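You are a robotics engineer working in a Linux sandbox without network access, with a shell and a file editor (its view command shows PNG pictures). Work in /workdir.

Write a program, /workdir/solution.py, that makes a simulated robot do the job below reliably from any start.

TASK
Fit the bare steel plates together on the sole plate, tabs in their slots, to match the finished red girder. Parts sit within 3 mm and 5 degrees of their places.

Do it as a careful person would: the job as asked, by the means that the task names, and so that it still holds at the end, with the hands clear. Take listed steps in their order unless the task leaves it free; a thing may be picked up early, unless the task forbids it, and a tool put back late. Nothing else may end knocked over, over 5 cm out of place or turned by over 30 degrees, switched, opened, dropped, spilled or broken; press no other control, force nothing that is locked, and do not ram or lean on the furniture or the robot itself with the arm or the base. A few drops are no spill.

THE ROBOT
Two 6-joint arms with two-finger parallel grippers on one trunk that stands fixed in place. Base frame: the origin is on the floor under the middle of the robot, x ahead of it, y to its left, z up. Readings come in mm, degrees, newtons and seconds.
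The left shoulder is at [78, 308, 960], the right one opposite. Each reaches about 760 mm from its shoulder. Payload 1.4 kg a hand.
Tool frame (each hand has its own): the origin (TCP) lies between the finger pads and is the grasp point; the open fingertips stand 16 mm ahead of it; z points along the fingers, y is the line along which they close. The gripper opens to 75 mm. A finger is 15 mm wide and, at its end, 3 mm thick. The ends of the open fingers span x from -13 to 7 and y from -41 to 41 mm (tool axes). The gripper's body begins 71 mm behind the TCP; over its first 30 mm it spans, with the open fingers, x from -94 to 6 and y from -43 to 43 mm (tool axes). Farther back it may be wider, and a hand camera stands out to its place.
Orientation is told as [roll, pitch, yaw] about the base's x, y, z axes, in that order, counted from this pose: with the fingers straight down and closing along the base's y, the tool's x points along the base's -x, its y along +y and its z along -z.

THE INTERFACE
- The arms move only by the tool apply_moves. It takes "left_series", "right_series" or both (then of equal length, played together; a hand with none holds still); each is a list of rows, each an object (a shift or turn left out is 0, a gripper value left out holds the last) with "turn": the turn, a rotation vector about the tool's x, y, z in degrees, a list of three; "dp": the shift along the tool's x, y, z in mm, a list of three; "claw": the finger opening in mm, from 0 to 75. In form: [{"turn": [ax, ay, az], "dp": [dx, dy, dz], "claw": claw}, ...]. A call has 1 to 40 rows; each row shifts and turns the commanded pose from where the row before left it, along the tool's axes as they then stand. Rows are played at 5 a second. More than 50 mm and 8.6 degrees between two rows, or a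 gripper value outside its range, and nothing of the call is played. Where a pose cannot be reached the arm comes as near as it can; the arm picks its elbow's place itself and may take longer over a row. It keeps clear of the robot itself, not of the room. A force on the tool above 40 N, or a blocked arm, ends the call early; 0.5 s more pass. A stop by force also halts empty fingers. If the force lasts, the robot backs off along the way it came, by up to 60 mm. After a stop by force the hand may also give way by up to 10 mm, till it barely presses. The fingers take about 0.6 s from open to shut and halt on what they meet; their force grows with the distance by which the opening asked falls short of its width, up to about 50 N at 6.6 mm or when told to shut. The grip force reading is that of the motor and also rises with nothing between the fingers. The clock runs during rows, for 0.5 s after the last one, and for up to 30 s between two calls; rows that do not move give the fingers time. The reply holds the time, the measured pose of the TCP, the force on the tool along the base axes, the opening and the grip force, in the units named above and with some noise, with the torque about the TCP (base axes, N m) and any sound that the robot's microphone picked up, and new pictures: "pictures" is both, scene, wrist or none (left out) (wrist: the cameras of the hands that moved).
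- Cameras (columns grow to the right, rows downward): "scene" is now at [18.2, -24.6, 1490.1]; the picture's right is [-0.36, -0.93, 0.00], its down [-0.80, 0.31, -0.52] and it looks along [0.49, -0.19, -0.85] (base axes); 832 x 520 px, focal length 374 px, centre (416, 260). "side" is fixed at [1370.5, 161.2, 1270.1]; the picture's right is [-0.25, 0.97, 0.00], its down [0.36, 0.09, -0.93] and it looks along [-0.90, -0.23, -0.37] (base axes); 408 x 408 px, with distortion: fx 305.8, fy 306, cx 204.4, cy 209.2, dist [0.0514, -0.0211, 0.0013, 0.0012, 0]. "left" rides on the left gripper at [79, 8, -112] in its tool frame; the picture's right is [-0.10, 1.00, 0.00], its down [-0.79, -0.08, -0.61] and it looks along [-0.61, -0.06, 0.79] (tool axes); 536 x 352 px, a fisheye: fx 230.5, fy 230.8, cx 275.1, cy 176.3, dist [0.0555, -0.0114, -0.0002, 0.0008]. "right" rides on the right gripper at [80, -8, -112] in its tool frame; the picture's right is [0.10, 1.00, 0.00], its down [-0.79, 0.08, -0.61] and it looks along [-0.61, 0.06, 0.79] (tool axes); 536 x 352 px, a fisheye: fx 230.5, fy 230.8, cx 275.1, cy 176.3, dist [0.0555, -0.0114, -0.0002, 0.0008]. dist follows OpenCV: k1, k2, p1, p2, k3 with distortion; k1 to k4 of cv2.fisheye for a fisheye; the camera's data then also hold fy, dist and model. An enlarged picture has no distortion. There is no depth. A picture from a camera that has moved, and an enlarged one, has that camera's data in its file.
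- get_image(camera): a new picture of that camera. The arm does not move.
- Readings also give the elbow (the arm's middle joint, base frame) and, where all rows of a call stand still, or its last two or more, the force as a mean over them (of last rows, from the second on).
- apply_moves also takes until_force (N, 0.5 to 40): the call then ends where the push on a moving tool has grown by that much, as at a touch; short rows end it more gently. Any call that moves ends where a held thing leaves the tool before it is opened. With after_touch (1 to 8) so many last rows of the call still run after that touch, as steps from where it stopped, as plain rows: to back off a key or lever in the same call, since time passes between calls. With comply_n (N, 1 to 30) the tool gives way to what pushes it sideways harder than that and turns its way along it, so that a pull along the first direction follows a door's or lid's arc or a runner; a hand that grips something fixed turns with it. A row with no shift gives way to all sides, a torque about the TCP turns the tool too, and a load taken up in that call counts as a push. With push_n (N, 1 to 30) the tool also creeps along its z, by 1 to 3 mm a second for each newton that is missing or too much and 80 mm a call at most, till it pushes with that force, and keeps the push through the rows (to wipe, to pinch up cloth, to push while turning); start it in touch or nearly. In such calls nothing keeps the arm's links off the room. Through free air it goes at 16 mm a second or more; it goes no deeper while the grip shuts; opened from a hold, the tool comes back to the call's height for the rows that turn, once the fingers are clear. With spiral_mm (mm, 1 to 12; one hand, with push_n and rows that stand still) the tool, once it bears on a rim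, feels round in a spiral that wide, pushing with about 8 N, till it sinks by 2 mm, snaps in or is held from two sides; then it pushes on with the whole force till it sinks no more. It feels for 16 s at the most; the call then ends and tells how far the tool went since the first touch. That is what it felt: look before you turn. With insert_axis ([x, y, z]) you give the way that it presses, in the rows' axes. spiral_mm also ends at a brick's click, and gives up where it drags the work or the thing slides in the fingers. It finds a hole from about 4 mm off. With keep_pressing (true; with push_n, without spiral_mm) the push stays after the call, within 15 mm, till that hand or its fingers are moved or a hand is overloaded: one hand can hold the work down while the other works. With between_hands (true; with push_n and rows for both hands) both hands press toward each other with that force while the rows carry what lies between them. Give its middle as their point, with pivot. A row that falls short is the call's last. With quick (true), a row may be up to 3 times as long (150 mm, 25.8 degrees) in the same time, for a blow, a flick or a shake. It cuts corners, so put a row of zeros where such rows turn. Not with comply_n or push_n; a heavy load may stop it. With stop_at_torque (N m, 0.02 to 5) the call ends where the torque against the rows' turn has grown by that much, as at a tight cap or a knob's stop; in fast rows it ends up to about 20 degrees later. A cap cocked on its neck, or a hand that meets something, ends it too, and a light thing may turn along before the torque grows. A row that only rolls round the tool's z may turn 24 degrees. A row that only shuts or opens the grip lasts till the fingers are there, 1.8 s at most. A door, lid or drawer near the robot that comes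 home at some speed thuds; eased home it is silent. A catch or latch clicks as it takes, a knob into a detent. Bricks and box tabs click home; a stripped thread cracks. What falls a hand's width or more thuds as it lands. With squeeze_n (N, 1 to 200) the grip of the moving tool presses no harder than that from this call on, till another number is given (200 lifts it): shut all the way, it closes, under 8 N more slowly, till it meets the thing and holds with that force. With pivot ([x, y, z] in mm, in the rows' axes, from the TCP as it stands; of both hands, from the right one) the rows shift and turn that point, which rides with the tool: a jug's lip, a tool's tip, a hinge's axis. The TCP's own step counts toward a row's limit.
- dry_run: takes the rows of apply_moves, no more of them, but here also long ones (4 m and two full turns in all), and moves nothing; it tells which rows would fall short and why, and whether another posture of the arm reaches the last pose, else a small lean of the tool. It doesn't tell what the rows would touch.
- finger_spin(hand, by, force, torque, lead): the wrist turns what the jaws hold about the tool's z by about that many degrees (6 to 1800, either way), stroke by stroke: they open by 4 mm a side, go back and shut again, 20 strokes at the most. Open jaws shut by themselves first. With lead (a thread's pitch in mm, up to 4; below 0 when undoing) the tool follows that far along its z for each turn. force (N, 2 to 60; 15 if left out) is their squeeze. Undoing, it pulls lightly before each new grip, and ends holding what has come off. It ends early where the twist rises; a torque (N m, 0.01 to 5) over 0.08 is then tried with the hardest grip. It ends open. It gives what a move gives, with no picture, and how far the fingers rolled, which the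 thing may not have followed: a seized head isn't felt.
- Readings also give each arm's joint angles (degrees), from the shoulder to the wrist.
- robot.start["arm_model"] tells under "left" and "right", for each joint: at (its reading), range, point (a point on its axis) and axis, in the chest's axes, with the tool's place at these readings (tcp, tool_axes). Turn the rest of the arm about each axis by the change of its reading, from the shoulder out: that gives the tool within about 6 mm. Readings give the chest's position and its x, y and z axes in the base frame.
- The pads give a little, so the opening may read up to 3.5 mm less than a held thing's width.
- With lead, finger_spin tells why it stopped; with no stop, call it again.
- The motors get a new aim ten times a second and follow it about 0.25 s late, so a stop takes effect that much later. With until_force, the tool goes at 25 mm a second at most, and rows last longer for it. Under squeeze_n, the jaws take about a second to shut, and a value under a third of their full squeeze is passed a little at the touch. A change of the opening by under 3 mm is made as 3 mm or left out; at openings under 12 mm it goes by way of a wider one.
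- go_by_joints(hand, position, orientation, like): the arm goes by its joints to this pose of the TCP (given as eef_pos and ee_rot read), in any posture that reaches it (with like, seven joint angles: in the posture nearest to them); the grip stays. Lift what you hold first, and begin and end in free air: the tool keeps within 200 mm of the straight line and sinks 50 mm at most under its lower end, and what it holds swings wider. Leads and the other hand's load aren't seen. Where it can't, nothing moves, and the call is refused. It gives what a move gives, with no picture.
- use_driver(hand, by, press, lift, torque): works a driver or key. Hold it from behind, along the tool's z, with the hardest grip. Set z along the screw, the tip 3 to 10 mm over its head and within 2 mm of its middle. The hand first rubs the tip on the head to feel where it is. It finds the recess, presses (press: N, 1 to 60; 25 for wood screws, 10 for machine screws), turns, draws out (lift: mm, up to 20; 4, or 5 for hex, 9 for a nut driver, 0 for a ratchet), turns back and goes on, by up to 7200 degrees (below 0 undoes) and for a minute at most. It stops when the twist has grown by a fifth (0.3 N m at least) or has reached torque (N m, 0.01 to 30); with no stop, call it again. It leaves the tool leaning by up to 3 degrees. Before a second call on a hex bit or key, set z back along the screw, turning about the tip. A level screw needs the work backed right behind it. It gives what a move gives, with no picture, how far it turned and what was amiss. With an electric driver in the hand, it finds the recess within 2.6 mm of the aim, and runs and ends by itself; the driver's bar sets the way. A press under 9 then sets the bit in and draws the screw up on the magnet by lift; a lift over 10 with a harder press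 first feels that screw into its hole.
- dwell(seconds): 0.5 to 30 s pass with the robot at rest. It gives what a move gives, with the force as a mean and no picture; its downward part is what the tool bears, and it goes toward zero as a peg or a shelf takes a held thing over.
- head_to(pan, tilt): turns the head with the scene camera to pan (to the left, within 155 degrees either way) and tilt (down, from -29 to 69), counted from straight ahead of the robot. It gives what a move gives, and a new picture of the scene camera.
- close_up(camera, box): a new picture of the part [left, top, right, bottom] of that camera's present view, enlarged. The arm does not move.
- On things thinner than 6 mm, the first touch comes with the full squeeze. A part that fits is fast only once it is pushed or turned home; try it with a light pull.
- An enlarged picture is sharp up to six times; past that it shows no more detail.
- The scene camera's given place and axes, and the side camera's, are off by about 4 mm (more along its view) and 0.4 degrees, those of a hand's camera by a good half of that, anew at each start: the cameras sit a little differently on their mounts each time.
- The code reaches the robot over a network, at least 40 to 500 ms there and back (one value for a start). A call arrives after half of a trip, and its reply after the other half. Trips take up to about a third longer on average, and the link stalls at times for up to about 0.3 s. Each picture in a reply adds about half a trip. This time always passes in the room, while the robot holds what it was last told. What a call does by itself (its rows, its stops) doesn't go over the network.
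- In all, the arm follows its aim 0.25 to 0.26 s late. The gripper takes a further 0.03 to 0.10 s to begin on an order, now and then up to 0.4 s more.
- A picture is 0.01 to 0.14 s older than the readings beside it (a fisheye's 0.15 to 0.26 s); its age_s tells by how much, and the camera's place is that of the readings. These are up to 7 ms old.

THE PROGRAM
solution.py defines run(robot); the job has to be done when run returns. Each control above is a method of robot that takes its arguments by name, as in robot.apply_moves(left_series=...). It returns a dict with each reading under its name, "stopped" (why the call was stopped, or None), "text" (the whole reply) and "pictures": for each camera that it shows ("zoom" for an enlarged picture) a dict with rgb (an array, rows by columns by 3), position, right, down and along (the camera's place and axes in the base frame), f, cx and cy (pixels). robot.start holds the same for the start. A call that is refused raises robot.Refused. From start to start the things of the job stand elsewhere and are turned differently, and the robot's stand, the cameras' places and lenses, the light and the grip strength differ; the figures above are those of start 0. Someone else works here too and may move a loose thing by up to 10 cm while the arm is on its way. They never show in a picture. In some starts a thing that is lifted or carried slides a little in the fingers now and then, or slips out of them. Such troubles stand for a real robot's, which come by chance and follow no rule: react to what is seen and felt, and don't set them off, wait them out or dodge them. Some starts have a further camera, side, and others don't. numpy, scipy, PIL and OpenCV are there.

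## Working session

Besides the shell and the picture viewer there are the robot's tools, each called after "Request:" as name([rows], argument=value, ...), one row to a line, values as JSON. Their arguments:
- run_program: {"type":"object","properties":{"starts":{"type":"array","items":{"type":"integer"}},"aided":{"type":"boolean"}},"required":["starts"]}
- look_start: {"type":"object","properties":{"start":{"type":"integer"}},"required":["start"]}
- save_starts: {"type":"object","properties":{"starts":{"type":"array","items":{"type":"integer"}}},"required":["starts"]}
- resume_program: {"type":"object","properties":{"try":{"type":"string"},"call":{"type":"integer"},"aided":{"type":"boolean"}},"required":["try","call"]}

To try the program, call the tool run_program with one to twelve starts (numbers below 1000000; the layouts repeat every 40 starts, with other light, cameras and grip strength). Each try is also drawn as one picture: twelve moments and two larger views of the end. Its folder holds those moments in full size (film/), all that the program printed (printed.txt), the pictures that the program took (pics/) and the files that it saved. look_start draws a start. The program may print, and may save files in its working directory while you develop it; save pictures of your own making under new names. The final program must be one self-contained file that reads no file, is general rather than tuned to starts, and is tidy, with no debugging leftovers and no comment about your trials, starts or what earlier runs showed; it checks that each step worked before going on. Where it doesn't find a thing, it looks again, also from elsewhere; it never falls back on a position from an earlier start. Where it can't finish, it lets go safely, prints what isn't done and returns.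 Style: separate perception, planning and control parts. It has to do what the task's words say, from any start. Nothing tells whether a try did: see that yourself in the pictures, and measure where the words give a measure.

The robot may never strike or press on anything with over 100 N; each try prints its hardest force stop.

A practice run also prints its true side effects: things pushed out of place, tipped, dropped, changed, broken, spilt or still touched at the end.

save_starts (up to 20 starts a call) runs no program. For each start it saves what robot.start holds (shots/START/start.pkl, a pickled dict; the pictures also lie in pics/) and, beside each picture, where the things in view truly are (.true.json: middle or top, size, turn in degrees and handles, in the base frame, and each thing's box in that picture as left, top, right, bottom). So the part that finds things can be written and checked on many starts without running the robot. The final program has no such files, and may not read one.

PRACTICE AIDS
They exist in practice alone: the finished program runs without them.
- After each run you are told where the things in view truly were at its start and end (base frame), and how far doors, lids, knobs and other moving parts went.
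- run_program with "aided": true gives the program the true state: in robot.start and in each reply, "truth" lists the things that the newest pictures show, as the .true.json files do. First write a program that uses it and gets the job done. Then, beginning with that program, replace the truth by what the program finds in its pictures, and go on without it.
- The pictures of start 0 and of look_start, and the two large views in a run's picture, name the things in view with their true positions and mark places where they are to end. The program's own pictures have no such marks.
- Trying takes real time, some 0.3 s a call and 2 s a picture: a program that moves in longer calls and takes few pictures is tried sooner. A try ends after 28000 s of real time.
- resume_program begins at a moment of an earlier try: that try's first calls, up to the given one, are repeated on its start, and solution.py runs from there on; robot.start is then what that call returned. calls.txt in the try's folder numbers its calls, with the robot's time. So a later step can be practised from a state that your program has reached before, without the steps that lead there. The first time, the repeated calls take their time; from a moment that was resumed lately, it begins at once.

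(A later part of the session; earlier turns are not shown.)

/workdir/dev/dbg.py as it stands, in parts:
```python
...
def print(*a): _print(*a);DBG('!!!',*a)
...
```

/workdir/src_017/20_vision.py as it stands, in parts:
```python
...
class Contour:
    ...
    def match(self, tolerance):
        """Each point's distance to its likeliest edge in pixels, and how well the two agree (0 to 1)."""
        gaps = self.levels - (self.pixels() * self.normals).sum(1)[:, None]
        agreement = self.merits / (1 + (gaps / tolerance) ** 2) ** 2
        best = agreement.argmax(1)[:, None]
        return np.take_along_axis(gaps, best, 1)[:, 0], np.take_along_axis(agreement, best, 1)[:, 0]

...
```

```bash
cd /workdir && cat src/50_plan.py
```

```text
# ---------------------------------------------------------------------------
# Planning: clearance and routes
# ---------------------------------------------------------------------------

FINGER_HEIGHTS = [-71, -52, -44, -28, -10, 0, 16]
FINGER_BACK = [-94, -94, -72, -42, -29, -22, -5]
FINGER_THICKNESS = [25, 25, 25, 15, 7.5, 6, 3]


def hand_spheres(opening, load=None):
    """Spheres (x, y, z, radius) in the tool frame that outline the fingers, the body, the camera and a load."""
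    spheres = []
    for z in (16, 12, 8, 4, 0, -5, -10, -16, -22, -28, -36, -44, -52, -62):
        back, thickness = np.interp(z, FINGER_HEIGHTS, FINGER_BACK), np.interp(z, FINGER_HEIGHTS, FINGER_THICKNESS)
        spheres += [(x, side * (opening / 2 + depth), z, 0 if z > -30 else 2) for side in (-1, 1)
                    for depth in (0, thickness) for x in np.linspace(back, 6, min(9, int(3 - back / 7)))]
    spheres += [(x, y, -86, 17) for x in np.linspace(-80, -8, 5) for y in np.linspace(-29, 29, 4)]
    spheres += [(-44, 0, z, 40) for z in (-125, -160, -195)]
    spheres += [(x, 0, -115, radius) for x, radius in ((15, 18), (45, 18), (84, 27))]
    if load:
        spheres += [(*point, 0) for point in apply(load.local, load.shape.outline)]
    return np.array(spheres, float)


def gaps(points, bodies, reach=70.0):
    """Each point's distance from the nearest of the bodies, up to reach."""
    result = np.full(points.shape[:-1], reach)
    for body in bodies:
        local = apply(inverse(body.world), points)
        near = ((local > body.shape.low - reach) & (local < body.shape.high + reach)).all(-1)
        if near.any():
            result[near] = np.minimum(result[near], body.shape.distance(local[near]))
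    return result


def clearance(tools, spheres, bodies, floor=-np.inf):
    """For each pose, the smallest gap between the spheres that ride on it and the bodies or the floor."""
    tools = np.asarray(tools)
    centres = spheres[:, :3] @ np.swapaxes(tools[..., :3, :3], -1, -2) + tools[..., None, :3, 3]
    return (np.minimum(gaps(centres, bodies), centres[..., 2] - floor) - spheres[:, 3]).min(-1)


class FloorPlan:
    """How much room each point of the bench has from the bench's edge and from the footprints of some bodies."""

    CORNER = np.array([0, -1000])

    def __init__(self, outline, bodies):
        free = np.zeros((2000, 1300), np.uint8)
        footprints = [level_hull(apply(body.world, body.shape.points)) for body in bodies]
        for polygon in (outline, *footprints):
            cv2.fillConvexPoly(free, np.round(polygon[:, :2] - self.CORNER).astype(np.int32), int(polygon is outline))
        self.field = cv2.distanceTransform(free, cv2.DIST_L2, 5)

    def room(self, places, points):
        """For each pose, the least room that any of the points riding on it has."""
        flat = points @ np.swapaxes(places[..., :2, :3], -1, -2) + (places[..., None, :2, 3] - self.CORNER + 0.5)
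        cells = np.clip(flat, 0, np.array(self.field.shape[::-1]) - 1).astype(int)
        return self.field[cells[..., 1], cells[..., 0]].min(-1)


def travel(start, end):
    """The length of a move, with a degree counted as four millimetres."""
    return float(np.linalg.norm(offset(start, end) * (1, 1, 1, 4, 4, 4)))


def drawn_back(calibration, tool, height, distance):
    """The pose that is so much higher than the tool and so much nearer to the arm's base."""
    return pose(UP * height + distance * unit((calibration.kinematics.base - tool[:3, 3]) * (1, 1, 0))) @ tool


def above(calibration, tool, height, slack=8):
    """A pose at this height over the tool, as nearly plumb as the arm's reach allows with so much slack."""
    distances = np.arange(0, 90, 3)
    slacks = calibration.slack(np.array([drawn_back(calibration, tool, height, distance) for distance in distances]))
    merits = np.minimum(slacks, slack) + 5 * np.minimum(slacks, 0) - 0.15 * distances
    return drawn_back(calibration, tool, height, distances[merits.argmax()])


def plan_route(calibration, start, goal, spheres, bodies, floor):
    """Joint readings whose straight connections lead from start to goal with the most room."""
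    def stations(tool):
        backs = [drawn_back(calibration, tool, height, distance) for height, distance
                 in ((0, 0), (30, 0), (70, 10), (25, 50), (60, 60), (110, 60), (110, 130), (160, 150))]
        return [calibration.joints(back) for back in backs if back is backs[0] or calibration.slack(back) > 5]

    def cost(first, second):
        length = travel(calibration.tool(first), calibration.tool(second))
        tools = [calibration.tool(joints) for joints in np.linspace(first, second, int(length / 18) + 3)[1:-1]]
        room = clearance(tools, spheres, bodies, floor)
        return length * np.mean(1 + (np.maximum(30 - room, 0) / 8) ** 3 + 500 * (room < 2))

    exits, entries = stations(start), stations(goal)
    exits = [(cost(exits[0], joints), joints) for joints in exits]
    entries = [(cost(joints, entries[0]), joints) for joints in entries]
    best_cost, best = np.inf, None
    for (leaving, first), (arriving, second) in itertools.product(exits[::-1], entries[::-1]):
        if leaving + arriving + travel(calibration.tool(first), calibration.tool(second)) < best_cost:
            total = leaving + arriving + cost(first, second)
            if total < best_cost:
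                best_cost, best = total, [first, second, entries[0][1]]
    return best


# ---------------------------------------------------------------------------
# Planning: grasps, and which arm carries which plate
# ---------------------------------------------------------------------------

HALF_TURN = level_pose(0, 0, 0, 180)
IMPOSSIBLE = 1000.0
REGRASP_COST = 10.0
RACK_LIFT = 28.0
PLUMB_LIFT = {WEB: 18, STIFFENER: 70, FLANGE: 15, END_PLATE: 40, CLEAT: 15, GUSSET: 24}


class Grasp:
    """A pose of the tool in a plate's frame, with the width that it grips and how far it opens for that."""

    def __init__(self, tool, width, opening, cost=0.0):
        self.tool, self.width, self.opening, self.cost = tool, width, opening, cost


def fingertips_at(point, yaw, tilt):
    """The tool pose with the fingertips at the point, the camera facing yaw and the fingers tilted that way."""
    return level_pose(*point, yaw) @ pose(turn=(0, -tilt, 0)) @ FINGERS_DOWN @ pose((0, 0, -16))


def face_grasps(shape):
    """Pinches of an upright plate by its faces."""
    pad = np.array([(x, 0, z) for z in range(15, -4, -2) for x in range(5, -14, -2)
                    if x >= np.interp(z, FINGER_HEIGHTS, FINGER_BACK)])
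    plate = shape.prisms[0]
    for yaw, tilt, x in itertools.product((0, 180), range(0, 61, 10), range(-41, 42, 2)):
        tool = fingertips_at((x, 0, max(shape.high[2] - 24, RAIL_HEIGHT + 1 + tilt / 10)), yaw, tilt)
        touch = apply(tool, pad)
        touch = touch[plate.outline_distance(apply(inverse(plate.frame), touch)) < 0]
        cover = len(touch) / len(pad)
        if cover > 0.35:
            moment = NEWTONS[shape] * abs(touch[:, 0].mean() - shape.middle[0])
            yield Grasp(tool, GAUGE, 18 if shape is GUSSET else 28, 8 * (1 - cover) ** 2 + moment / 100 + ((tilt - 20) / 25) ** 2)


def notch_grasps():
    """Pinches of the web by a tooth, with the fingers in two of its notches."""
    for x, side, tilt in itertools.product((-30, 30), (-1, 1), (20, 30, 40)):
        yield Grasp(fingertips_at((x, 2 * side, 60), 90 * side, tilt), 53, 56, 3 + ((tilt - 25) / 25) ** 2)


def edge_grasps():
    """Pinches of the flange across its width."""
    for x, yaw, tilt in itertools.product(range(-44, 45, 4), (0, 180), range(0, 51, 10)):
        yield Grasp(fingertips_at((x, 0, -6), yaw, tilt), 58, 75, abs(x) / 20 + ((tilt - 10) / 25) ** 2)
    for yaw, tilt in itertools.product((0, 180), (0, 20, 38)):
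        yield Grasp(fingertips_at((0, 0, tilt / 9), yaw, tilt), 58, 75, 6)


@functools.cache
def grasps_of(shape):
    if shape is FLANGE:
        return list(edge_grasps())
    return list(face_grasps(shape)) + (list(notch_grasps()) if shape is WEB else [])


def equivalents(shape, place):
    """The poses in which a plate of this shape fills the place."""
    return [place] if shape is GUSSET else [place, place @ HALF_TURN]


def nearest_equivalent(plate, place):
    return min(equivalents(plate.shape, place), key=lambda variant: travel(variant, plate.local))


def is_seated(plate, place):
    """Whether a plate's foot is down in the slots of a place, however it leans."""
    miss = np.abs(offset(nearest_equivalent(plate, place), plate.local))
    return max(miss[:2]) < 4 and miss[2] < 2.5 and max(miss[3:]) < 12


def is_true(plate, place):
    """Whether a plate's middle and turn are well within the tolerance of a place."""
    error = inverse(nearest_equivalent(plate, place)) @ plate.local
    shift = apply(error, plate.shape.middle) - plate.shape.middle
    return np.linalg.norm(shift) < 2.2 and np.linalg.norm(twist(error)[3:]) < 3.2


def reach_costs(calibration, tools, lift):
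    slack = np.minimum(calibration.slack(tools), calibration.slack(raised(tools, lift)))
    return np.where(slack < 2, IMPOSSIBLE - 10 * slack, (np.maximum(24 - slack, 0) / 9) ** 2 + 2 * np.maximum(7 - slack, 0))


def crowding_costs(grasps, place, bodies, floor):
    """For each grasp of a plate at this place, a cost for how near the open hand comes to other things."""
    room = np.zeros(len(grasps))
    for width, opening in {(grasp.width, grasp.opening) for grasp in grasps}:
        index = [i for i, grasp in enumerate(grasps) if grasp.opening == opening]
        shut = hand_spheres(width)
        spheres = np.vstack([hand_spheres(opening), shut[shut[:, 2] > 5]])
        room[index] = clearance([place @ grasps[i].tool for i in index], spheres, bodies, floor)
    return np.where(room < 2.4, IMPOSSIBLE, (np.maximum(8 - room, 0) / 3.5) ** 2)


class Transfer:
    """One carry: an arm takes a plate by a grasp to a target, which is a frame on a support or on the bench."""

    def __init__(self, plate, side, grasp, target):
        self.plate, self.side, self.grasp, self.target = plate, side, grasp, target


class TransferPlanner:
    """Chooses plates, arms and grasps that work both where a plate is and where it has to go."""

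    def __init__(self, scene, calibrations):
        self.scene, self.calibrations = scene, calibrations

    def costs(self, plate, grasps, place, lift):
        """For each arm, the cost of each grasp of the plate when it stands at this world pose."""
        tools = place @ np.array([grasp.tool for grasp in grasps])
        crowding = crowding_costs(grasps, place, self.scene.bodies(plate), self.scene.bench_height)
        return np.array([reach_costs(calibration, tools, lift) + crowding for calibration in self.calibrations.values()])

    def pick_costs(self, plate):
        grasps = grasps_of(plate.shape)
        return self.costs(plate, grasps, raised(plate.world, 4), RACK_LIFT - 4) + [grasp.cost for grasp in grasps]

    def place_costs(self, plate, grasps, place):
        return np.array([self.costs(plate, grasps, self.scene.sole.world @ variant, PLUMB_LIFT[plate.shape])
                         for variant in equivalents(plate.shape, place)])

    def cheapest(self, plate, grasps, costs, support, places):
        """The carry for the least of the costs, which are indexed by place, arm and grasp."""
        place, arm, grasp = np.unravel_index(costs.argmin(), costs.shape)
        return Transfer(plate, list(self.calibrations)[arm], grasps[grasp], Node(None, places[place], support))

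    def next_transfer(self, plates, places):
        """The carry that best serves the first of the places, when these like plates have to fill them all."""
        grasps = grasps_of(plates[0].shape)
        picks = [self.pick_costs(plate) for plate in plates]
        drops = [self.place_costs(plates[0], grasps, place) for place in places[:len(plates)]]
        table = [[min((pick + drop).min(), pick.min() + drop.min() + REGRASP_COST) for pick in picks] for drop in drops]
        table[0] = np.multiply(table[0], 1.05)
        chosen = linear_sum_assignment(table)[1][0]
        return self.carry(plates[chosen], grasps, picks[chosen], drops[0], places[0])

    def onward_transfer(self, plate, side, grasp, place):
        """The best carry for a plate that is in the hand already."""
        grasps = [Grasp(inverse(plate.local), grasp.width, grasp.opening)]
        pick = np.array([[0 if arm == side else IMPOSSIBLE] for arm in self.calibrations])
        return self.carry(plate, grasps, pick, self.place_costs(plate, grasps, place), place)

    def adjustment(self, plate, place):
        """The best way to straighten a plate in its place, or None if no hand gets at it."""
        grasps = grasps_of(plate.shape)
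        costs = self.costs(plate, grasps, raised(plate.world, 2), 10) + [grasp.cost for grasp in grasps]
        if costs.min() >= IMPOSSIBLE:
            return None
        return self.cheapest(plate, grasps, costs[None], self.scene.sole, [nearest_equivalent(plate, place)])

    def parking_spot(self, plate, side, grasp):
        """A pose on the bench where the hand that holds a plate can leave it."""
        spots = self.free_spots(plate)
        tools = spots @ inverse(plate.local)
        costs = reach_costs(self.calibrations[side], tools, RACK_LIFT)
        best = np.argsort(costs + np.linalg.norm(spots[:, :3, 3] - plate.world[:3, 3], axis=1) / 100)[:100]
        return spots[best[clearance(tools[best], hand_spheres(grasp.opening), self.scene.bodies(plate)).argmax()]]

    def carry(self, plate, grasps, pick, drop, place):
        """The carry to the place, or to the bench if another grasp serves the place much better."""
        direct = (pick + drop).min()
        if direct > pick.min() + REGRASP_COST:
            stopover = self.stopover(plate, grasps, pick, place, min(direct, IMPOSSIBLE))
            if stopover:
                return stopover
        if direct >= IMPOSSIBLE:
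            raise Trouble(f"no hand can bring the {plate.shape.name} to its place")
        return self.cheapest(plate, grasps, pick + drop, self.scene.sole, equivalents(plate.shape, place))

    def free_spots(self, plate):
        """Poses on the bench where the plate can stand on its edge with room around it."""
        twists = lattice((300, 600, 0, 0, 0, 180), (30, 30, 1, 1, 1, 30)) + (450, 0, self.scene.bench_height, 0, 0, 0)
        spots = poses(twists[twists[:, 5] < 180])
        foot = np.linspace(plate.shape.low, plate.shape.high, 5) * (1, 0, 0)
        return spots[FloorPlan(self.scene.outline, self.scene.bodies(plate)).room(spots, foot) > 21 + plate.shape.high[1]]

    def stopover(self, plate, grasps, pick, place, to_beat):
        """A carry to a spot on the bench where the plate can be taken by a grasp that suits its place."""
        regrasps = grasps_of(plate.shape)
        drop = self.place_costs(plate, regrasps, place).min(0) + [grasp.cost for grasp in regrasps]
        if pick.min() + drop.min() + REGRASP_COST >= to_beat:
            return None
        spots = self.free_spots(plate)
        estimate = np.linalg.norm(spots[:, :3, 3] - self.scene.sole.world[:3, 3], axis=1) / 300
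        for choice, costs in ((grasps, pick), (regrasps, drop)):
            by_arm = []
            for row, calibration in zip(costs, self.calibrations.values()):
                by_arm += [row[i] + reach_costs(calibration, spots @ choice[i].tool, RACK_LIFT) for i in np.argsort(row)[:60:2]]
            estimate += np.min(by_arm, axis=0)
        best = None
        for rank, spot in enumerate(spots[np.argsort(estimate)[:150:3]]):
            if best and rank > 8:
                break
            leaving = pick + self.costs(plate, grasps, spot, RACK_LIFT)
            total = leaving.min() + (drop + self.costs(plate, regrasps, spot, RACK_LIFT)).min() + REGRASP_COST
            if total < to_beat:
                to_beat, best = total, self.cheapest(plate, grasps, leaving[None], None, [spot])
        return best
```

```bash
cd /workdir && cat src/60_arm.py; cat dev/dbg.py; cat dev/h1.py
```

```text
# ---------------------------------------------------------------------------
# Control: one soft arm
# ---------------------------------------------------------------------------

JOINT_STIFFNESS = 1000 * np.radians([80, 80, 80, 10, 10, 10])  # N mm for a degree
JOINT_PLAY = np.array([0.23, 0.3, 0.1, 0.12, 0.13, 0.11])  # degrees that a joint trails its command
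BACKLASH = np.array([0.1, 0.0, 0.0, 0.0, 0.0, 0.0])  # degrees of that which its reading does not show
ROW_SECONDS = 0.2
ROWS_PER_CALL = 40
ZERO = np.zeros(3)


def rest(count):
    return [{"dp": [0.0, 0.0, 0.0]}] * count


class Arm:
    """Drives the tool to true poses, allowing for the joints' give, friction and offsets."""

    def __init__(self, robot, side):
        self.robot, self.side, self.reply = robot, side, robot.start
        self.kinematics = Kinematics(robot.start, side)
        self.calibration = Calibration(self.kinematics)
        self.hand = Node(local=self.read())
        self.camera = Node(local=inverse(self.read()) @ camera_pose(robot.start["pictures"][side]), parent=self.hand)
        self.lens = self.camera.local[:3, 3]
        outward = np.sign(self.kinematics.base[1])
        self.home = fingertips_at(self.kinematics.base + (175, 165 * outward, 10), -12 * outward, 30)
        self.load, self.is_shut = None, False
        self.restart_from(self.read())

    def restart_from(self, command):
        self.command, self.aim = command, self.kinematics.joints(command)
        self.heading, self.trim, self.give = np.zeros((3, 6))

    def read(self):
        turn = Rotation.from_euler("xyz", self.reply[self.side + "_ee_rot"], degrees=True)
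        return pose(self.reply[self.side + "_eef_pos"], turn.as_rotvec(degrees=True)) @ FINGERS_DOWN

    @property
    def joints(self):
        return self.kinematics.joints(self.read()) - BACKLASH * self.heading

    @property
    def opening(self):
        return self.reply[self.side + "_width"]

    def take_reply(self, reply):
        self.reply = reply
        self.hand.local = self.calibration.tool(self.joints)

    def play(self, rows):
        for first in range(0, len(rows), ROWS_PER_CALL):
            self.take_reply(self.robot.apply_moves(**{self.side + "_series": rows[first:first + ROWS_PER_CALL]}))
            if self.reply["stopped"] or any("out of reach" in key for key in self.reply):
                self.restart_from(self.read())
                raise Trouble(self.reply["stopped"] or f"the {self.side} arm fell short of a pose")

    def deflection(self, joints, force, point):
        """How far the joints give when they bear the load and exert a force at a point of the tool frame."""
        tool, jacobian = self.kinematics.forward(joints + self.calibration.offsets)
        efforts = [(force, point)]
        if self.load:
            efforts.append((UP * NEWTONS[self.load.shape], apply(self.load.local, self.load.shape.middle)))
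        torque = np.zeros(6)
        for effort, place in efforts:
            effort = effort @ tool[:3, :3]
            torque += np.degrees(effort @ jacobian[:3]) + np.cross(place, effort) @ jacobian[3:]
        return torque / JOINT_STIFFNESS

    def row_to(self, aim, give, effort=0.0):
        """The row that takes the joints to aim while they give by so much, effort of which is for a force."""
        self.heading = np.clip(self.heading + (aim + give - self.aim - self.give + effort / 2) / 0.1, -1, 1)
        self.aim, self.give = aim, give
        joints = np.clip(aim + give + self.trim + JOINT_PLAY * self.heading, *self.kinematics.limits.T)
        command = self.kinematics.forward(joints)[0]
        step, self.command = offset(self.command, command), command
        return {"dp": step[:3].tolist(), "turn": step[3:].tolist()}

    def rows_along(self, aims, force=ZERO, point=ZERO):
        """Rows through these joint readings, over the first few of which the force builds up."""
        before = self.give - self.deflection(self.aim, force, point)
        effort = self.deflection(self.aim, force, point) - self.deflection(self.aim, ZERO, ZERO)
        ramp = int(np.abs(before / (1, 1, 1, 2, 2, 2)).max() / 0.5) + 1
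        aims = list(aims) + [aims[-1]] * (ramp - len(aims))
        return [self.row_to(aim, self.deflection(aim, force, point) + before * max(0, 1 - (i + 1) / ramp), effort)
                for i, aim in enumerate(aims)]

    def rows_toward(self, goal, speed, force=ZERO, point=ZERO):
        """Rows along the straight line to a true pose, at speed in millimetres a second."""
        start = self.calibration.tool(self.aim)
        shares = np.linspace(0, 1, int(travel(start, goal) / (speed * ROW_SECONDS)) + 2)[1:]
        return self.rows_along([self.calibration.joints(between(start, goal, share)) for share in shares], force, point)

    def move(self, *goals, speed=50, force=ZERO, point=ZERO):
        self.play([row for goal in goals for row in self.rows_toward(goal, speed, force, point)] + rest(2))

    def follow(self, route):
        """Goes through the joint readings of a route, with a gentle start and stop."""
        corners = [self.aim, *route]
        path = np.vstack([np.linspace(first, second, 9) for first, second in zip(corners, corners[1:])])
        tools = [self.kinematics.forward(joints)[0] for joints in path]
        lengths = np.cumsum([0] + [travel(first, second) + 1e-6 for first, second in zip(tools, tools[1:])])
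        phase = np.linspace(0, 1, int(lengths[-1] / 20) + 3)[1:]
        stops = lengths[-1] * (phase - (0.55 * np.sin(2 * np.pi * phase) + 0.15 * np.sin(4 * np.pi * phase)) / (2 * np.pi))
        self.give, self.trim = self.give + self.trim, np.zeros(6)
        self.play(self.rows_along(np.array([np.interp(stops, lengths, column) for column in path.T]).T) + rest(3))

    def accept_position(self):
        """Takes the joints' readings as the aim that the present command achieves."""
        self.trim = np.clip(self.trim + self.aim - self.joints, -1.5, 1.5)
        self.aim = self.joints

    def relax(self):
        """Stops pushing and bearing, so that the hand stays put when the fingers open."""
        self.load = None
        self.aim, self.give, self.trim = self.joints, self.aim + self.give + self.trim - self.joints, np.zeros(6)
        rows = self.rows_along([self.aim])
        self.heading = np.zeros(6)
        self.play(rows + [self.row_to(self.aim, self.give)])

    def grip(self, opening):
        self.is_shut = opening == 0
        self.play([{"claw": float(opening)}] + rest(1))

    def go_home_by_joints(self):
        """Goes from free air to the home pose, before anything is known of the bench."""
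        self.restart_from(self.home)
        orientation = Rotation.from_matrix((self.home @ FINGERS_DOWN)[:3, :3]).as_euler("xyz", degrees=True)
        try:
            self.take_reply(self.robot.go_by_joints(hand=self.side, position=self.home[:3, 3].tolist(),
                                                    orientation=orientation.tolist(), like=np.insert(self.aim, 2, 0).tolist()))
        except self.robot.Refused:
            self.restart_from(self.read())
            self.follow([self.kinematics.joints(self.home)])

    def view(self, box=None):
        """A new picture of the hand's camera, or of the part of it in the box, once the arm has stopped swaying."""
        for _ in range(3):
            reply = self.robot.close_up(camera=self.side, box=box) if box else self.robot.get_image(camera=self.side)
            picture = reply["pictures"]["zoom" if box else self.side]
            if np.linalg.norm(apply(self.read(), self.lens) - picture["position"]) < 2:
                break
            self.play(rest(5))
        return View(picture, self.camera)




import pickle,time,traceback,resource
np.set_printoptions(precision=1,suppress=True,linewidth=200)
def desc(T): return np.r_[T[:3,3],Rotation.from_matrix((T@FINGERS_DOWN)[:3,:3]).as_euler('xyz',degrees=True)]
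LOG={};OUT=open('out.txt','w');CALL=[0]
_print=print
def DBG(*a): _print(*a,file=OUT,flush=True)
def print(*a): _print(*a);DBG('!!!',*a)
_take=Arm.take_reply
def take(s,reply):
    _take(s,reply);h=s.side
    LOG[CALL[0]]=dict(tag='move',hand=h,cmd=s.command.copy(),aim=s.aim.copy(),give=s.give.copy(),trim=s.trim.copy(),heading=s.heading.copy(),state=s.calibration.state.copy(),reply={k:v for k,v in reply.items() if k not in('pictures','text')})
    A=s.kinematics.forward(s.aim)[0]
    DBG(CALL[0],h[0],desc(s.hand.local),'err',wrapped(desc(s.read())-desc(A)),'F',reply[h+'_contact_force'],'w',s.opening,reply['stopped'] or '',*['!!! %s'%reply[k] for k in reply if 'reach' in k or 'sound' in k or 'heard' in k])
Arm.take_reply=take
_vi=View.__init__
def vi(s,p,c):
    _vi(s,p,c);s.n=CALL[0];LOG[s.n]=dict(tag='pic',cam=c.local.copy(),hand=c.parent.local.copy())
View.__init__=vi
_fi=Fit.__init__
def fi(s,views,bodies,blockers,*a,**k):
    _fi(s,views,bodies,blockers,*a,**k)
    for v in views: LOG[v.n].update(world=v.camera.world.copy(),bodies=[(b.shape.name,b.world.copy()) for b in blockers])
Fit.__init__=fi
SHAPES={s.name:s for s in (SOLE,FLANGE,WEB,STIFFENER,END_PLATE,CLEAT,GUSSET,PLATE_RACK,CLEAT_RACK,WEB_RACK,BEARER,SAMPLE)}
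class Pk(pickle.Pickler):
    def persistent_id(s,o):
        if isinstance(o,Shape): return o.name
        if isinstance(o,Counted): return 'robot'
        if isinstance(o,(View,SitePlanner)): return 'none'
        if isinstance(o,type) and globals().get(o.__name__) is o: return 'class '+o.__name__
def restore_job(robot,path):
    class U(pickle.Unpickler):
        def persistent_load(s,i): return robot if i=='robot' else None if i=='none' else globals()[i[6:]] if i.startswith('class ') else SHAPES[i]
    return U(open(path,'rb')).load()
def checkpointed(f):
    def g(s,*a):
        Pk(open('ck_%d.pkl'%CALL[0],'wb')).dump(s);DBG('ck',CALL[0],f.__name__,*a);return f(s,*a)
    return g
Job.complete=checkpointed(Job.complete);Job.take_stock=checkpointed(Job.take_stock);Job.leave=checkpointed(Job.leave)
class Counted:
    def __init__(s,r): s.r=r;s.start=r.start;s.Refused=r.Refused
    def __getattr__(s,n):
        def f(**k):
            CALL[0]+=1;return getattr(s.r,n)(**k)
        return f
_run=run
def run(robot):
    t=time.time()
    try: _run(Counted(robot))
    except Exception: DBG('!!!',traceback.format_exc());raise
    finally:
        DBG('END real %.0f cpu %.0f MB %d'%(time.time()-t,time.process_time(),resource.getrusage(0).ru_maxrss//1024));pickle.dump(LOG,open('log.pkl','wb'))
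def _run(robot):
    job=Job(robot);job.prepare();sc=job.scene
    plates=[p for p in sc.plates]
    for rnd in range(2):
        for plate in list(plates):
            if CALL[0]>800: break
            G=grasps_of(plate.shape);c=job.planner.pick_costs(plate)
            if c.min()>500: plates.remove(plate);continue
            t=job.planner.cheapest(plate,G,c[None],plate.parent,[plate.local])
            DBG('=====',plate.shape.name,t.side,desc(t.grasp.tool),'sole')
            try:
                w,o=job.employ(t.side);w.grab(plate,t.grasp);w.lift()
                I=Insertion(w,o,t.target)
                if rnd: I.miss();I.measure_load()
                a=w.arm;w.go(above(a.calibration,drawn_back(a.calibration,a.hand.local,0,60),90))
                if plate.shape is FLANGE: I.run();continue
                w.go(above(a.calibration,I.waypoint(26),5));I.miss();I.measure_load();a.accept_position();I.lower(False)
                a.play(I.rows(I.tool_for(),1)+rest(1));I.miss()
                plate.parent,plate.local=t.target.parent,t.target.local;w.let_go()
            except Trouble as e:
                print('T',plate.shape.name,str(e)[-70:-45])
                try:
                    for k in job.workers.values(): k.withdraw()
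                    if w.arm.load: Insertion(w,o,t.target).run();continue
                    Pk(open('ck_%d.pkl'%CALL[0],'wb')).dump(job);DBG('DROP',CALL[0],plate.shape.name)
                    ov=job.surveyor.overview((0,56),sc.bench_height)
                    v=View(robot.close_up(camera='scene',box=ov.view.box_around(plate.corners(110)))['pictures']['zoom'],job.surveyor.camera)
                    if not job.surveyor.confirm(v,plate,sc) or Fit([v],[plate],sc.bodies(),{},(2,)).support()<.66:
                        plates.remove(plate);DBG('LOST')
                        for k,k2 in itertools.permutations(job.workers.values()): k.watch(plate.corners(110),None,k2.arm)
                except Trouble as e: print('TT',e);return
```

```bash
cd /workdir && cat dev/lib.py dev/sm.py dev/lg.sh dev/ed.py; ls runs | tr '\n' ' ' | tail -c 700; df -h /workdir | tail -1
```

```text
import glob,pickle,json,time,sys
for _f in sorted(glob.glob('/workdir/src/[0-8]*.py')): exec(compile(open(_f).read(),_f,'exec'))
from u import load,hstack,vstack
np.set_printoptions(precision=2,suppress=True,linewidth=200)
def rundir(n): return sorted(glob.glob(f'/workdir/runs/{int(n):03d}_*'))[0]
def getlog(n): return pickle.load(open(rundir(n)+'/log.pkl','rb'))
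def pic(e): return list(e['reply']['pictures'].values())[0]
def draw(view,contours,s=2,gamma=0.75):
    im=cv2.resize((255*(np.clip(view.image[:,:,::-1],0,255)/255)**gamma*(0.7+0.3*view.usable[...,None])).astype(np.uint8),None,fx=s,fy=s,interpolation=cv2.INTER_CUBIC)
    for c in contours:
        if c.view is not view: continue
        w=c.match(1.6)[1] if c.levels is not None else np.ones(len(c.points))
        for p,a in zip(c.pixels(),w):
            x,y=np.round((p+.5)*s-.5).astype(int)
            if 0<=y<im.shape[0] and 0<=x<im.shape[1]: im[y:y+1+(s>1),x:x+1+(s>1)]=(0,255,0) if a>.4 else (0,0,255)
    return im
def save(im,n='a'): cv2.imwrite(f'/workdir/v/{n}.png',im)
def truth_nodes(T):
    S={'sole plate':SOLE,'slotted web':WEB,'stiffener':STIFFENER,'girder end plate':END_PLATE,'flange plate':FLANGE,'purlin cleat':CLEAT,'slotted gusset':GUSSET}
    N=[]
    for t in T:
        if t['name'] in S:
            x,y,_=t['centre']
            if t['name']=='slotted gusset': x=round(x/50)*50
            N.append(Node(S[t['name']],level_pose(x,y,t['foot_top_z'][0],t['yaw'])))
    w=[n for n in N if n.shape is WEB][0].local[:2,3]
    N+=[Node(WEB_RACK,level_pose(*w,740,-90)),Node(CLEAT_RACK,level_pose(*(w+(-150,0)),740)),Node(PLATE_RACK,level_pose(*(w+(-100,590)),740)),Node(BEARER,level_pose(*(w+(-215,310)),740,-90))]
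    return N
def rd(r,h): return pose(r[h+'_eef_pos'],Rotation.from_euler('xyz',r[h+'_ee_rot'],degrees=True).as_rotvec(degrees=True))@FINGERS_DOWN
def shot(s): return pickle.load(open(f'/workdir/shots/{s}/start.pkl','rb'))
def DBG(*a): pass
class Run:
    def __init__(s,n,st):
        s.d=glob.glob(f'/workdir/runs/{n:03d}_start{st}')[0];s.L=pickle.load(open(s.d+'/log.pkl','rb'))
        files=[f for f in sorted(glob.glob(s.d+'/pics/*.png'),key=lambda f:int(f.split('/')[-1].split('_')[0])) if '/000_' not in f]
        calls=[int(l.split()[0]) for l in open(s.d+'/calls.txt') if l.split()[-1] in ('get_image','close_up','head_to')]
        if len(files)!=len(calls): print('mismatch',len(files),len(calls))
        s.f=dict(zip(calls,files))
    def im(s,c,box=None,k=1,g=0.75):
        im=cv2.imread(s.f[c])
        if box: im=im[box[1]:box[3],box[0]:box[2]]
        return cv2.resize((255*(im/255)**g).astype(np.uint8),None,fx=k,fy=k,interpolation=cv2.INTER_CUBIC if k>1 else cv2.INTER_AREA)
    def view(s,c):
        p=json.load(open(s.f[c][:-4]+'.json'));p['rgb']=cv2.imread(s.f[c])[:,:,::-1]
        e=s.L[c];w=e.get('world',e['hand']@e['cam'])
        return View(p,Node(local=e['cam'],parent=Node(local=w@inverse(e['cam']))))
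def row(ims,h=320): return np.hstack([cv2.resize(i,(int(i.shape[1]*h/i.shape[0]),h),interpolation=cv2.INTER_AREA if i.shape[0]>h else cv2.INTER_CUBIC) for i in ims])
def rows(*rs):
    w=max(r.shape[1] for r in rs);return np.vstack([np.pad(r,((0,0),(0,w-r.shape[1]),(0,0))) for r in rs])
SHAPES={s.name:s for s in (SOLE,FLANGE,WEB,STIFFENER,END_PLATE,CLEAT,GUSSET,PLATE_RACK,CLEAT_RACK,WEB_RACK,BEARER,SAMPLE)}
def scene_at(R,c,st):
    B=[Node(SHAPES[n],w) for n,w in R.L[c]['bodies']]
    sc=Scene(np.array([(170,-750,740),(950,-750,740),(950,750,740),(170,750,740.)]),B[0],B[1:6],B[6:])
    cal={}
    for h in ('left','right'):
        cal[h]=Calibration(Kinematics(shot(st%40),h));cal[h].state=[e for k,e in sorted(R.L.items()) if k<=c and e['tag']=='move' and e['hand']==h][-1]['state']
    return sc,cal
def overlay(R,c,s=1):
    v=R.view(c);B=[Node(SHAPES[n],w) for n,w in R.L[c]['bodies']]
    F=Fit([v],B,B,{},(2,));im=draw(v,F.contours,s);cv2.putText(im,str(c),(4,18),0,.6,(0,255,255),2);return im
def desc(T): return np.r_[T[:3,3],Rotation.from_matrix((T@FINGERS_DOWN)[:3,:3]).as_euler('xyz',degrees=True)]
View.n=0
import sys,glob,re
import numpy as np
def vec(s): return np.array([float(x) for x in re.search(r'\[([^\]]*)\]',s).group(1).split()])
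for d in sorted(glob.glob(f'/workdir/runs/{int(sys.argv[1]):03d}_*')):
    out=[];call=0;name='';last=0
    for l in open(d+'/out.txt'):
        w=l.split()
        if w and w[0].isdigit(): call=int(w[0])
        if l.startswith('====='):
            if call-last>62 and name: out.append(f'slow {name} {last}-{call}')
            name=w[1];last=call
            if w[1]=='straighten': out.append(f'{call} STRAIGHTEN {w[2]}')
            if w[1]!='stroke' and w[-1]!='sole': out.append(f'{call} stopover {name}')
        if 'inhand' in l and np.abs(vec(l)).max()>2.6: out.append(f'{call} slid {name} {vec(l)[[0,2,4]].round().astype(int)}')
        if l.startswith('RESULT') and np.abs(vec(l)).max()>2: out.append(f'{call} RES {name} {vec(l).round().astype(int)}')
        if l.startswith('!!!') and 'complete' not in l: out.append(f'{call} '+l[4:].strip().replace('Trouble: ','')[:60])
        if l.startswith('END'): out.append(l.strip()[4:])
    print(d.split('_')[-1],'; '.join(out[:14]))
#!/bin/bash
# lg.sh run start from to [regex]
awk -v a=$3 -v b=$4 '$1 ~ /^[0-9]+$/ {c=$1} c>=a && c<=b' /workdir/runs/$(printf %03d $1)_start$2/out.txt | grep -E "${5:-.}" | sed -E 's/ +/ /g; s/\[ /[/g; s/ \]/]/g; s/\. / /g; s/\.\]/]/g' | cut -c1-${W:-130}
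def sub(p,*pairs):
    p='/workdir/src/'+p;s=open(p).read()
    for a,b in zip(pairs[::2],pairs[1::2]):
        assert a in s,(p,a);s=s.replace(a,b)
    open(p,'w').write(s)
def cut(p,a,b,new):
    p='/workdir/src/'+p;s=open(p).read();i=s.index(a);j=s.index(b,i) if b else len(s);open(p,'w').write(s[:i]+new+s[j:])
_start1 004_start0 005_start1 006_start1 007_start2 007_start5 008_start24 008_start7 009_start2 009_start30 010_start28 010_start36 011_start1 011_start36 012_start0 012_start10 012_start11 012_start12 012_start13 012_start2 012_start3 012_start4 012_start5 012_start6 012_start8 012_start9 013_start40 013_start45 013_start52 013_start76 014_start45 015_start52 016_start41 016_start42 016_start43 016_start44 016_start45 016_start46 016_start47 016_start49 016_start52 016_start76 017_start14 017_start15 017_start16 017_start17 017_start18 017_start19 017_start20 017_start21 017_start22 017_start23 017_start52 017_start76 018_start20 018_start22 018_start23 018_start41 018_start52 018_start76 /dev/vda        252G  4.8G   77G   6% /
```

```bash
cd /workdir && cat > dev/slips.py <<'E'
import sys,glob,re
import numpy as np
for n in sys.argv[1:]:
  for d in sorted(glob.glob('/workdir/runs/%03d_start*'%int(n))):
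    cur='';ev=[];k=0
    for l in open(d+'/out.txt'):
        if l.startswith('====='): cur=l.split()[1][:5];k+=1
        m=re.match(r'\s+inhand \[(.*?)\]',l)
        if m:
            v=np.array(m.group(1).split(),float)
            if np.abs(v[[0,2]]).max()>2.8 or abs(v[4])>3: ev.append('%d:%s(%.0f,%.0f,%.0f°)'%(k,cur,v[0],v[2],v[4]))
        if 'no hold' in l or l.startswith('DROP'): ev.append('%d:%s OUT'%(k,cur))
    if ev: print(d[14:],k,' '.join(ev))
E
python3 dev/slips.py 16 17 18
```

```text
016_start41 11 3:stiff(4,-2,-4°)
016_start43 13 8:end(-3,1,0°)
016_start46 14 14:gusse(3,-2,-1°)
016_start47 14 12:gusse(-10,-2,2°) 13:gusse(5,1,-0°) 14:gusse(12,0,0°)
016_start49 13 8:end(-7,1,-2°)
016_start52 6 5:stiff(1,-12,8°) 6:stiff(-2,4,2°) 6:stiff(-3,2,3°) 6:stiff(-3,1,-3°) 6:stiff(4,-1,4°) 6:stiff(-7,-0,-0°)
017_start17 12 9:gusse(-4,1,1°)
017_start22 13 3:stiff(-4,-3,4°) 8:end(-4,-2,4°) 9:cleat(-4,-2,5°) 13:gusse(1,-15,-0°)
017_start52 16 8:end(-3,-2,2°) 15:gusse(1,-4,1°)
017_start76 11 3:stiff(-4,-2,4°) 6:end(-4,-4,4°)
018_start20 22 1:stiff(0,-4,-0°) 3:stiff OUT 6:gusse(-2,-17,1°) 7:cleat(-9,-18,1°) 20:gusse(2,-5,-3°)
018_start22 21 1:stiff(-8,-18,1°) 2:end OUT 3:stiff(0,-4,-0°) 11:flang(-0,-4,0°) 12:stiff OUT
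018_start23 22 4:stiff(-8,-17,2°) 15:stiff(2,-6,2°) 20:gusse(-4,1,0°)
018_start41 21 1:stiff(0,-3,-0°) 6:gusse OUT 10:web OUT 19:cleat(-5,1,-0°)
018_start52 22 2:end(-10,-23,1°) 4:stiff(1,-7,0°) 5:end(-0,-6,0°) 12:stiff(-4,-1,-0°) 13:end(-5,0,-0°) 19:cleat(-3,-2,5°)
```

```bash
cd /workdir && cat src/40_kin.py; sed -n 1,110p src/55_site.py; cat dev/t3.py; sed -n 1,25p dev/t2.py
```

```text
# ---------------------------------------------------------------------------
# Planning: kinematics
# ---------------------------------------------------------------------------

MOVING_JOINTS = [0, 1, 3, 4, 5, 6]


class Kinematics:
    """One arm: a base turn, three parallel joints, a wrist swing and a roll."""

    def __init__(self, start, side):
        model = start["arm_model"][side]
        chest = np.eye(4)
        chest[:3, :3], chest[:3, 3] = np.array(start["chest axes"]).T, start["chest position"]
        self.at = np.array(model["at"], float)[MOVING_JOINTS]
        self.limits = np.array(model["range"], float)[MOVING_JOINTS]
        self.points = apply(chest, np.array(model["point"])[MOVING_JOINTS])
        self.axes = unit(np.array(model["axis"])[MOVING_JOINTS] @ chest[:3, :3].T)
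        turn = Rotation.from_matrix(np.array(model["tool_axes"]).T).as_rotvec(degrees=True)
        self.tool = chest @ pose(model["tcp"], turn)
        wrist = self.points[5] + self.axes[5] * ((self.points[4] - self.points[5]) @ self.axes[5])
        self.wrist = apply(inverse(self.tool), wrist)
        self.base = np.r_[self.points[0, :2], self.points[1, 2]]
        self.shoulder = np.linalg.norm(self.points[1] - self.base)
        self.upper, self.fore, self.link = np.linalg.norm(np.diff([*self.points[1:4], wrist], axis=0), axis=1)
        swing_axis = np.cross(wrist - self.points[3], self.axes[1])
        self.signs = np.sign([self.axes[0, 2], 1, 1, 1, self.axes[4] @ swing_axis, self.axes[5] @ self.tool[:3, 2]])
        self.zero = self.at - self.signs * self.angles(self.tool)[0]
        self.limits[2, 0] = self.zero[2] + 8
        self.limits[3] += (5, -5)

    def angles(self, tools):
        """Geometric joint angles with the elbow up, and the reach that is left in millimetres."""
        ahead = tools[..., :3, 2]
        wrist = tools[..., :3, 3] + tools[..., :3, :3] @ self.wrist - self.base
        radial = unit(wrist * (1, 1, 0))
        normal = np.cross(UP, radial)
        swing = (ahead * normal).sum(-1)
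        link = unit(ahead - swing[..., None] * normal)
        target = wrist - self.link * link
        out, up = (target * radial).sum(-1) - self.shoulder, target[..., 2]
        span = np.hypot(out, up)
        bend = np.arccos(np.clip((span ** 2 - self.upper ** 2 - self.fore ** 2) / (2 * self.upper * self.fore), -1, 1))
        lean = np.arctan2(out, up) - np.arctan2(self.fore * np.sin(bend), self.upper + self.fore * np.cos(bend))
        pitch = np.pi - np.arctan2((link * radial).sum(-1), -link[..., 2]) - lean - bend
        back = np.cross(normal, link)
        roll = np.arctan2(-(back * tools[..., :3, 1]).sum(-1), (back * tools[..., :3, 0]).sum(-1))
        angles = [np.arctan2(radial[..., 1], radial[..., 0]), lean, bend, pitch, np.arcsin(np.clip(swing, -1, 1)), roll]
        return np.degrees(np.stack(angles, -1)), self.upper + self.fore - span

    def joints(self, tools):
        return self.zero + self.signs * self.angles(tools)[0]

    def slack(self, tools, offsets=0.0):
        """Roughly how many millimetres the tool could still move before the arm is straight or at a limit."""
        angles, spare = self.angles(tools)
        joints = self.zero + self.signs * angles - offsets
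        room = np.minimum(joints - self.limits[:, 0], self.limits[:, 1] - joints)
        return np.minimum((room * (3, 3, 1.5, 2.5, 2, 2)).min(-1), spare)

    def forward(self, joints):
        """The tool's pose, and its twist in tool axes for a degree of each joint."""
        moved, lines = np.eye(4), []
        for point, axis, angle in zip(self.points, self.axes, joints - self.at):
            lines.append((apply(moved, point), moved[:3, :3] @ axis))
            moved = moved @ pose(point, axis * angle) @ pose(-point)
        tool = moved @ self.tool
        columns = [np.r_[np.radians(np.cross(axis, tool[:3, 3] - point)) @ tool[:3, :3], axis @ tool[:3, :3]]
                   for point, axis in lines]
        return tool, np.array(columns).T


class Calibration:
    """A Kalman filter for where the tool truly is at given joint readings.

    Its state is a lasting offset for each joint, a shift of the arm's base, a twist
    of the tool, and a passing offset for each joint that fades as the arm moves on.
    """

    SPREAD = np.r_[(1.5, 1.5, 1.5, 2.5, 2.5, 2.5), (8, 8, 6), (1.5, 1.5, 1.5, 0.4, 0.4, 0.4),
                   (0.2, 0.15, 0.15, 0.3, 0.3, 0.3)]
    NOISE = np.diag([0.2, 0.2, 0.2, 0.05, 0.05, 0.05]) ** 2

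    def __init__(self, kinematics):
        self.kinematics = kinematics
        self.state, self.covariance = np.zeros(len(self.SPREAD)), np.diag(self.SPREAD ** 2)
        self.last_joints = np.zeros(6)

    @property
    def offsets(self):
        return self.state[:6] + self.state[15:]

    def ideal(self, tools):
        return pose(-self.state[6:9]) @ tools @ inverse(pose(self.state[9:12], self.state[12:15]))

    def joints(self, tools):
        return self.kinematics.joints(self.ideal(tools)) - self.offsets

    def slack(self, tools):
        return self.kinematics.slack(self.ideal(tools), self.offsets)

    def tool(self, joints):
        ideal = self.kinematics.forward(joints + self.offsets)[0]
        return pose(self.state[6:9]) @ ideal @ pose(self.state[9:12], self.state[12:15])

    def design(self, joints):
        tool, jacobian = self.kinematics.forward(joints + self.offsets)
        return np.hstack([jacobian, np.vstack([tool[:3, :3].T, np.zeros((3, 3))]), np.eye(6), jacobian])

    def predict(self, joints):
        """Moves on to these readings, and gives the tool's likely pose and the standard deviations of its twist."""
        kept = np.r_[np.ones(15), np.full(6, np.exp(-0.05 - np.linalg.norm(joints - self.last_joints) / 40))]
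        self.state, self.last_joints = self.state * kept, joints
        self.covariance = self.covariance * np.outer(kept, kept) + np.diag(self.SPREAD ** 2 * (1 - kept ** 2))
        design = self.design(joints)
        return self.tool(joints), np.sqrt(np.diag(design @ self.covariance @ design.T))

    def learn(self, seen):
        design = self.design(self.last_joints)
        gain = self.covariance @ design.T @ np.linalg.inv(design @ self.covariance @ design.T + self.NOISE)
        for _ in range(2):
            self.state += gain @ offset(self.tool(self.last_joints), seen)
        self.covariance -= gain @ design @ self.covariance

# ---------------------------------------------------------------------------
# Planning: sliding the sole plate to where the arms reach all its places
# ---------------------------------------------------------------------------

BENCH_FRICTION = 0.4
STROKE_COST = 5.0
STROKE_LENGTHS = np.cumsum(np.linspace(4, 15, 22))
SOLE_FOOTPRINT = np.vstack([evenly_along(np.c_[rectangle(0, 0, 260, 110) * 2, np.zeros(8)][:5], 149), np.zeros(3)])


@functools.cache
def sole_grasps():
    """Pinches of the sole plate between one of its slots and its rim, by their point."""
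    grasps = {}
    for i, j, turn, tilt in itertools.product((-1, 1), (-1, 1), (0, 180), (15, 28, 36, 42)):
        for point, yaw, width in (((123.75 * i, 28 * j, 0), 90, 12.5), ((85 * i, 29.25 * j, 0), 0, 51.5)):
            tool = level_pose(*point, yaw + turn) @ fingertips_at((tilt / 6 - 2, 0, 1 + tilt / 9), 0, tilt)
            grasps.setdefault(point, []).append(Grasp(tool, width, width + 4, ((tilt - 20) / 18) ** 2))
    return grasps


def slide(point, headings, relief):
    """How the sole plate moves, in its own axes, when it is pulled at a point by a hand that bears relief newtons.

    Gives its shift and its turn for a millimetre of the point's way, and the force that this takes.
    """
    weight = NEWTONS[SOLE] - relief
    centre = -np.array(point) * relief / weight
    lever, radius = point - centre, 78 - 3.5 * relief
    turn = np.cross(lever, headings) / (radius ** 2 + lever @ lever)
    shift = headings - np.cross(turn, lever)
    force = BENCH_FRICTION * weight * shift / np.linalg.norm(shift + radius * turn, axis=-1, keepdims=True)
    return shift - np.cross(turn, centre), np.degrees(turn), force + UP * relief


@functools.cache
def stroke_table(point, relief):
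    """The sole plate's poses along straight pulls of the point in all directions, from where it lies."""
    headings = poses(np.outer(np.arange(0, 360, 12.0), (0, 0, 0, 0, 0, 1)))[:, :3, 0]
    table = [np.tile(np.eye(4), (len(headings), 1, 1))]
    for step in np.diff(STROKE_LENGTHS, prepend=0):
        shift, turn, _ = slide(point, np.einsum("nk,nkj->nj", headings, table[-1][:, :3, :3]), relief)
        table.append(table[-1] @ poses(step * np.hstack([shift, turn])))
    return np.stack(table[1:], 1)


def end_distances(sites, others):
    """How far the two ends of the sole plate have to go from each of the sites to each of the others."""
    def ends(places):
        return [(places[:, :2, 3] + reach * places[:, :2, 0]) @ (1, 1j) for reach in (-125, 125)]

    (a, b), (c, d) = [end[:, None] for end in ends(sites)], ends(others)
    return np.minimum(abs(a - c) + abs(b - d), abs(a - d) + abs(b - c))


class Stroke:
    """One pull of the sole plate: the arm, its grasp and relief, the plate's path, and the stroke before."""

    def __init__(self, side, grasp, point, relief, path, previous, cost):
        self.side, self.grasp, self.point, self.relief, self.path = side, grasp, point, relief, path
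        self.first = previous.first if previous else self
        self.cost = STROKE_COST + cost + STROKE_LENGTHS[len(path) - 1] / 100 + (previous.cost if previous else 0)


class SitePlanner:
    """Rates poses of the sole plate by how well the girder can be built there, and finds strokes to a good one."""

    def __init__(self, planner):
        self.scene, self.calibrations = planner.scene, planner.calibrations
        self.origin = self.scene.sole.local
        self.floor_plan = FloorPlan(self.scene.outline, self.scene.bodies(self.scene.sole))
        grid = lattice((220, 150, 0, 0, 0, 90), (10, 15, 1, 1, 1, 7.5)) + (480, *self.scene.sole.local[1:3, 3], 0, 0, 0)
        sites = np.concatenate([batch[self.is_free(batch)] for batch in np.array_split(poses(grid), 20)])
        trial_sites = sites[::len(sites) // 90 + 1]
        trial_sites = np.concatenate([trial_sites, trial_sites @ HALF_TURN])
        picks = {plate: planner.pick_costs(plate) for plate in self.scene.plates}
        self.options = [self.options_for(index, picks, trial_sites) for index in range(len(PLACES))]
        costs = self.costs(sites)
        best = np.argsort(costs)[:400:2]
        self.targets, self.target_costs = sites[best], costs[best]

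    def is_free(self, sites):
        return self.floor_plan.room(sites, SOLE_FOOTPRINT) > 3

    def options_for(self, index, picks, trial_sites):
        """For each arm, the tool poses that serve a place best at some site, and their cost for each plate."""
        shape, place = PLACES[index]
        built = [Node(SOLE)] + [Node(*earlier) for earlier in PLACES[:index]]
        grasps, variants = grasps_of(shape), equivalents(shape, place)
        tools = np.array([variant @ grasp.tool for variant in variants for grasp in grasps])
        crowding = np.hstack([crowding_costs(grasps, variant, built, BEARER.high[2] + GAUGE) for variant in variants])
        regrasp = REGRASP_COST + np.array([grasp.cost for grasp in grasps])
        options = []
        for arm, calibration in enumerate(self.calibrations.values()):
            fixed = crowding + [np.tile(np.minimum(pick[arm], pick.min() + regrasp), len(variants)) - pick.min()
                                for plate, pick in picks.items() if plate.shape is shape]
            kept = np.flatnonzero(fixed.min(0) < IMPOSSIBLE / 2)
            totals = fixed[:, None, kept] + [reach_costs(calibration, site @ tools[kept], PLUMB_LIFT[shape])
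                                             for site in trial_sites]
            kept = kept[np.unique(totals.argmin(-1)[totals.min(-1) < totals.min() + IMPOSSIBLE + 200])]
            options.append((calibration, tools[kept], fixed[:, kept]))
        return options

    def one_way_costs(self, sites):
        tables = {}
        for (shape, _), options in zip(PLACES, self.options):
            by_arm = [(fixed[:, None] + reach_costs(calibration, sites[:, None] @ tools, PLUMB_LIFT[shape])).min(-1)
                      for calibration, tools, fixed in options]
            tables.setdefault(shape, []).append(np.min(by_arm, axis=0))
        return sum(np.min([sum(row[i] for row, i in zip(table, order))
from t2 import *
for s in map(int,sys.argv[1:]):
    sc=scene_of(s);st=shot(s);pl=TransferPlanner(sc,{h:Calibration(Kinematics(st,h)) for h in ('left','right')})
    sp=SitePlanner(pl)
    for k in range(7):
        S=sp.next_stroke()
        if S is None: break
        sc.sole.local=S.path[-1]
    print('%d:%d/%.0f/%.0f'%(s,k,sp.costs(sc.sole.local[None])[0],max(pl.pick_costs(p).min() for p in sc.plates)),end=' ',flush=True)
import lib
from lib import *
from tab import truth
D=[];lib.DBG=lambda *a:D.append(' '.join(str(np.round(x,0)) if not isinstance(x,str) else x for x in a))
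def scene_of(s):
    N=truth_nodes(truth(s));by=lambda s:[n for n in N if n.shape is s][0];w=by(WEB).local[:2,3]
    fx=[by(s) for s in (WEB_RACK,CLEAT_RACK,PLATE_RACK,BEARER)]+[Node(SAMPLE,level_pose(w[0]+200,w[1]+290,740,-102))]
    pl=[n for n in N if n not in fx and n.shape is not SOLE]
    for n in pl: n.hang_on(by({WEB:WEB_RACK,FLANGE:BEARER,CLEAT:CLEAT_RACK,GUSSET:CLEAT_RACK}.get(n.shape,PLATE_RACK)))
    return Scene(np.c_[rectangle(w[0]+50,w[1]+240,640,1100),[740]*4],by(SOLE),fx,pl)
if __name__=='__main__':
  for s in map(int,sys.argv[1:]):
    sc=scene_of(s);st=shot(s);pl=TransferPlanner(sc,{h:Calibration(Kinematics(st,h)) for h in ('left','right')})
    t=time.time();sp=SitePlanner(pl);print(s,'init %.1fs'%(time.time()-t),twist(sc.sole.local)[[0,1,5]],[sum(len(o[1]) for o in O) for O in sp.options])
    for k in range(7):
        t=time.time();D.clear();S=sp.next_stroke();print('   %.1fs'%(time.time()-t),' | '.join(D))
        if S is None: break
        sc.sole.local=S.path[-1];print('      ->',S.side,S.point,S.relief,'tilt %.0f'%(180-tilt_of(S.grasp.tool)),'len %.0f'%STROKE_LENGTHS[len(S.path)-1],twist(sc.sole.local)[[0,1,5]].round())
import resource;print("MB",resource.getrusage(0).ru_maxrss//1024)
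```

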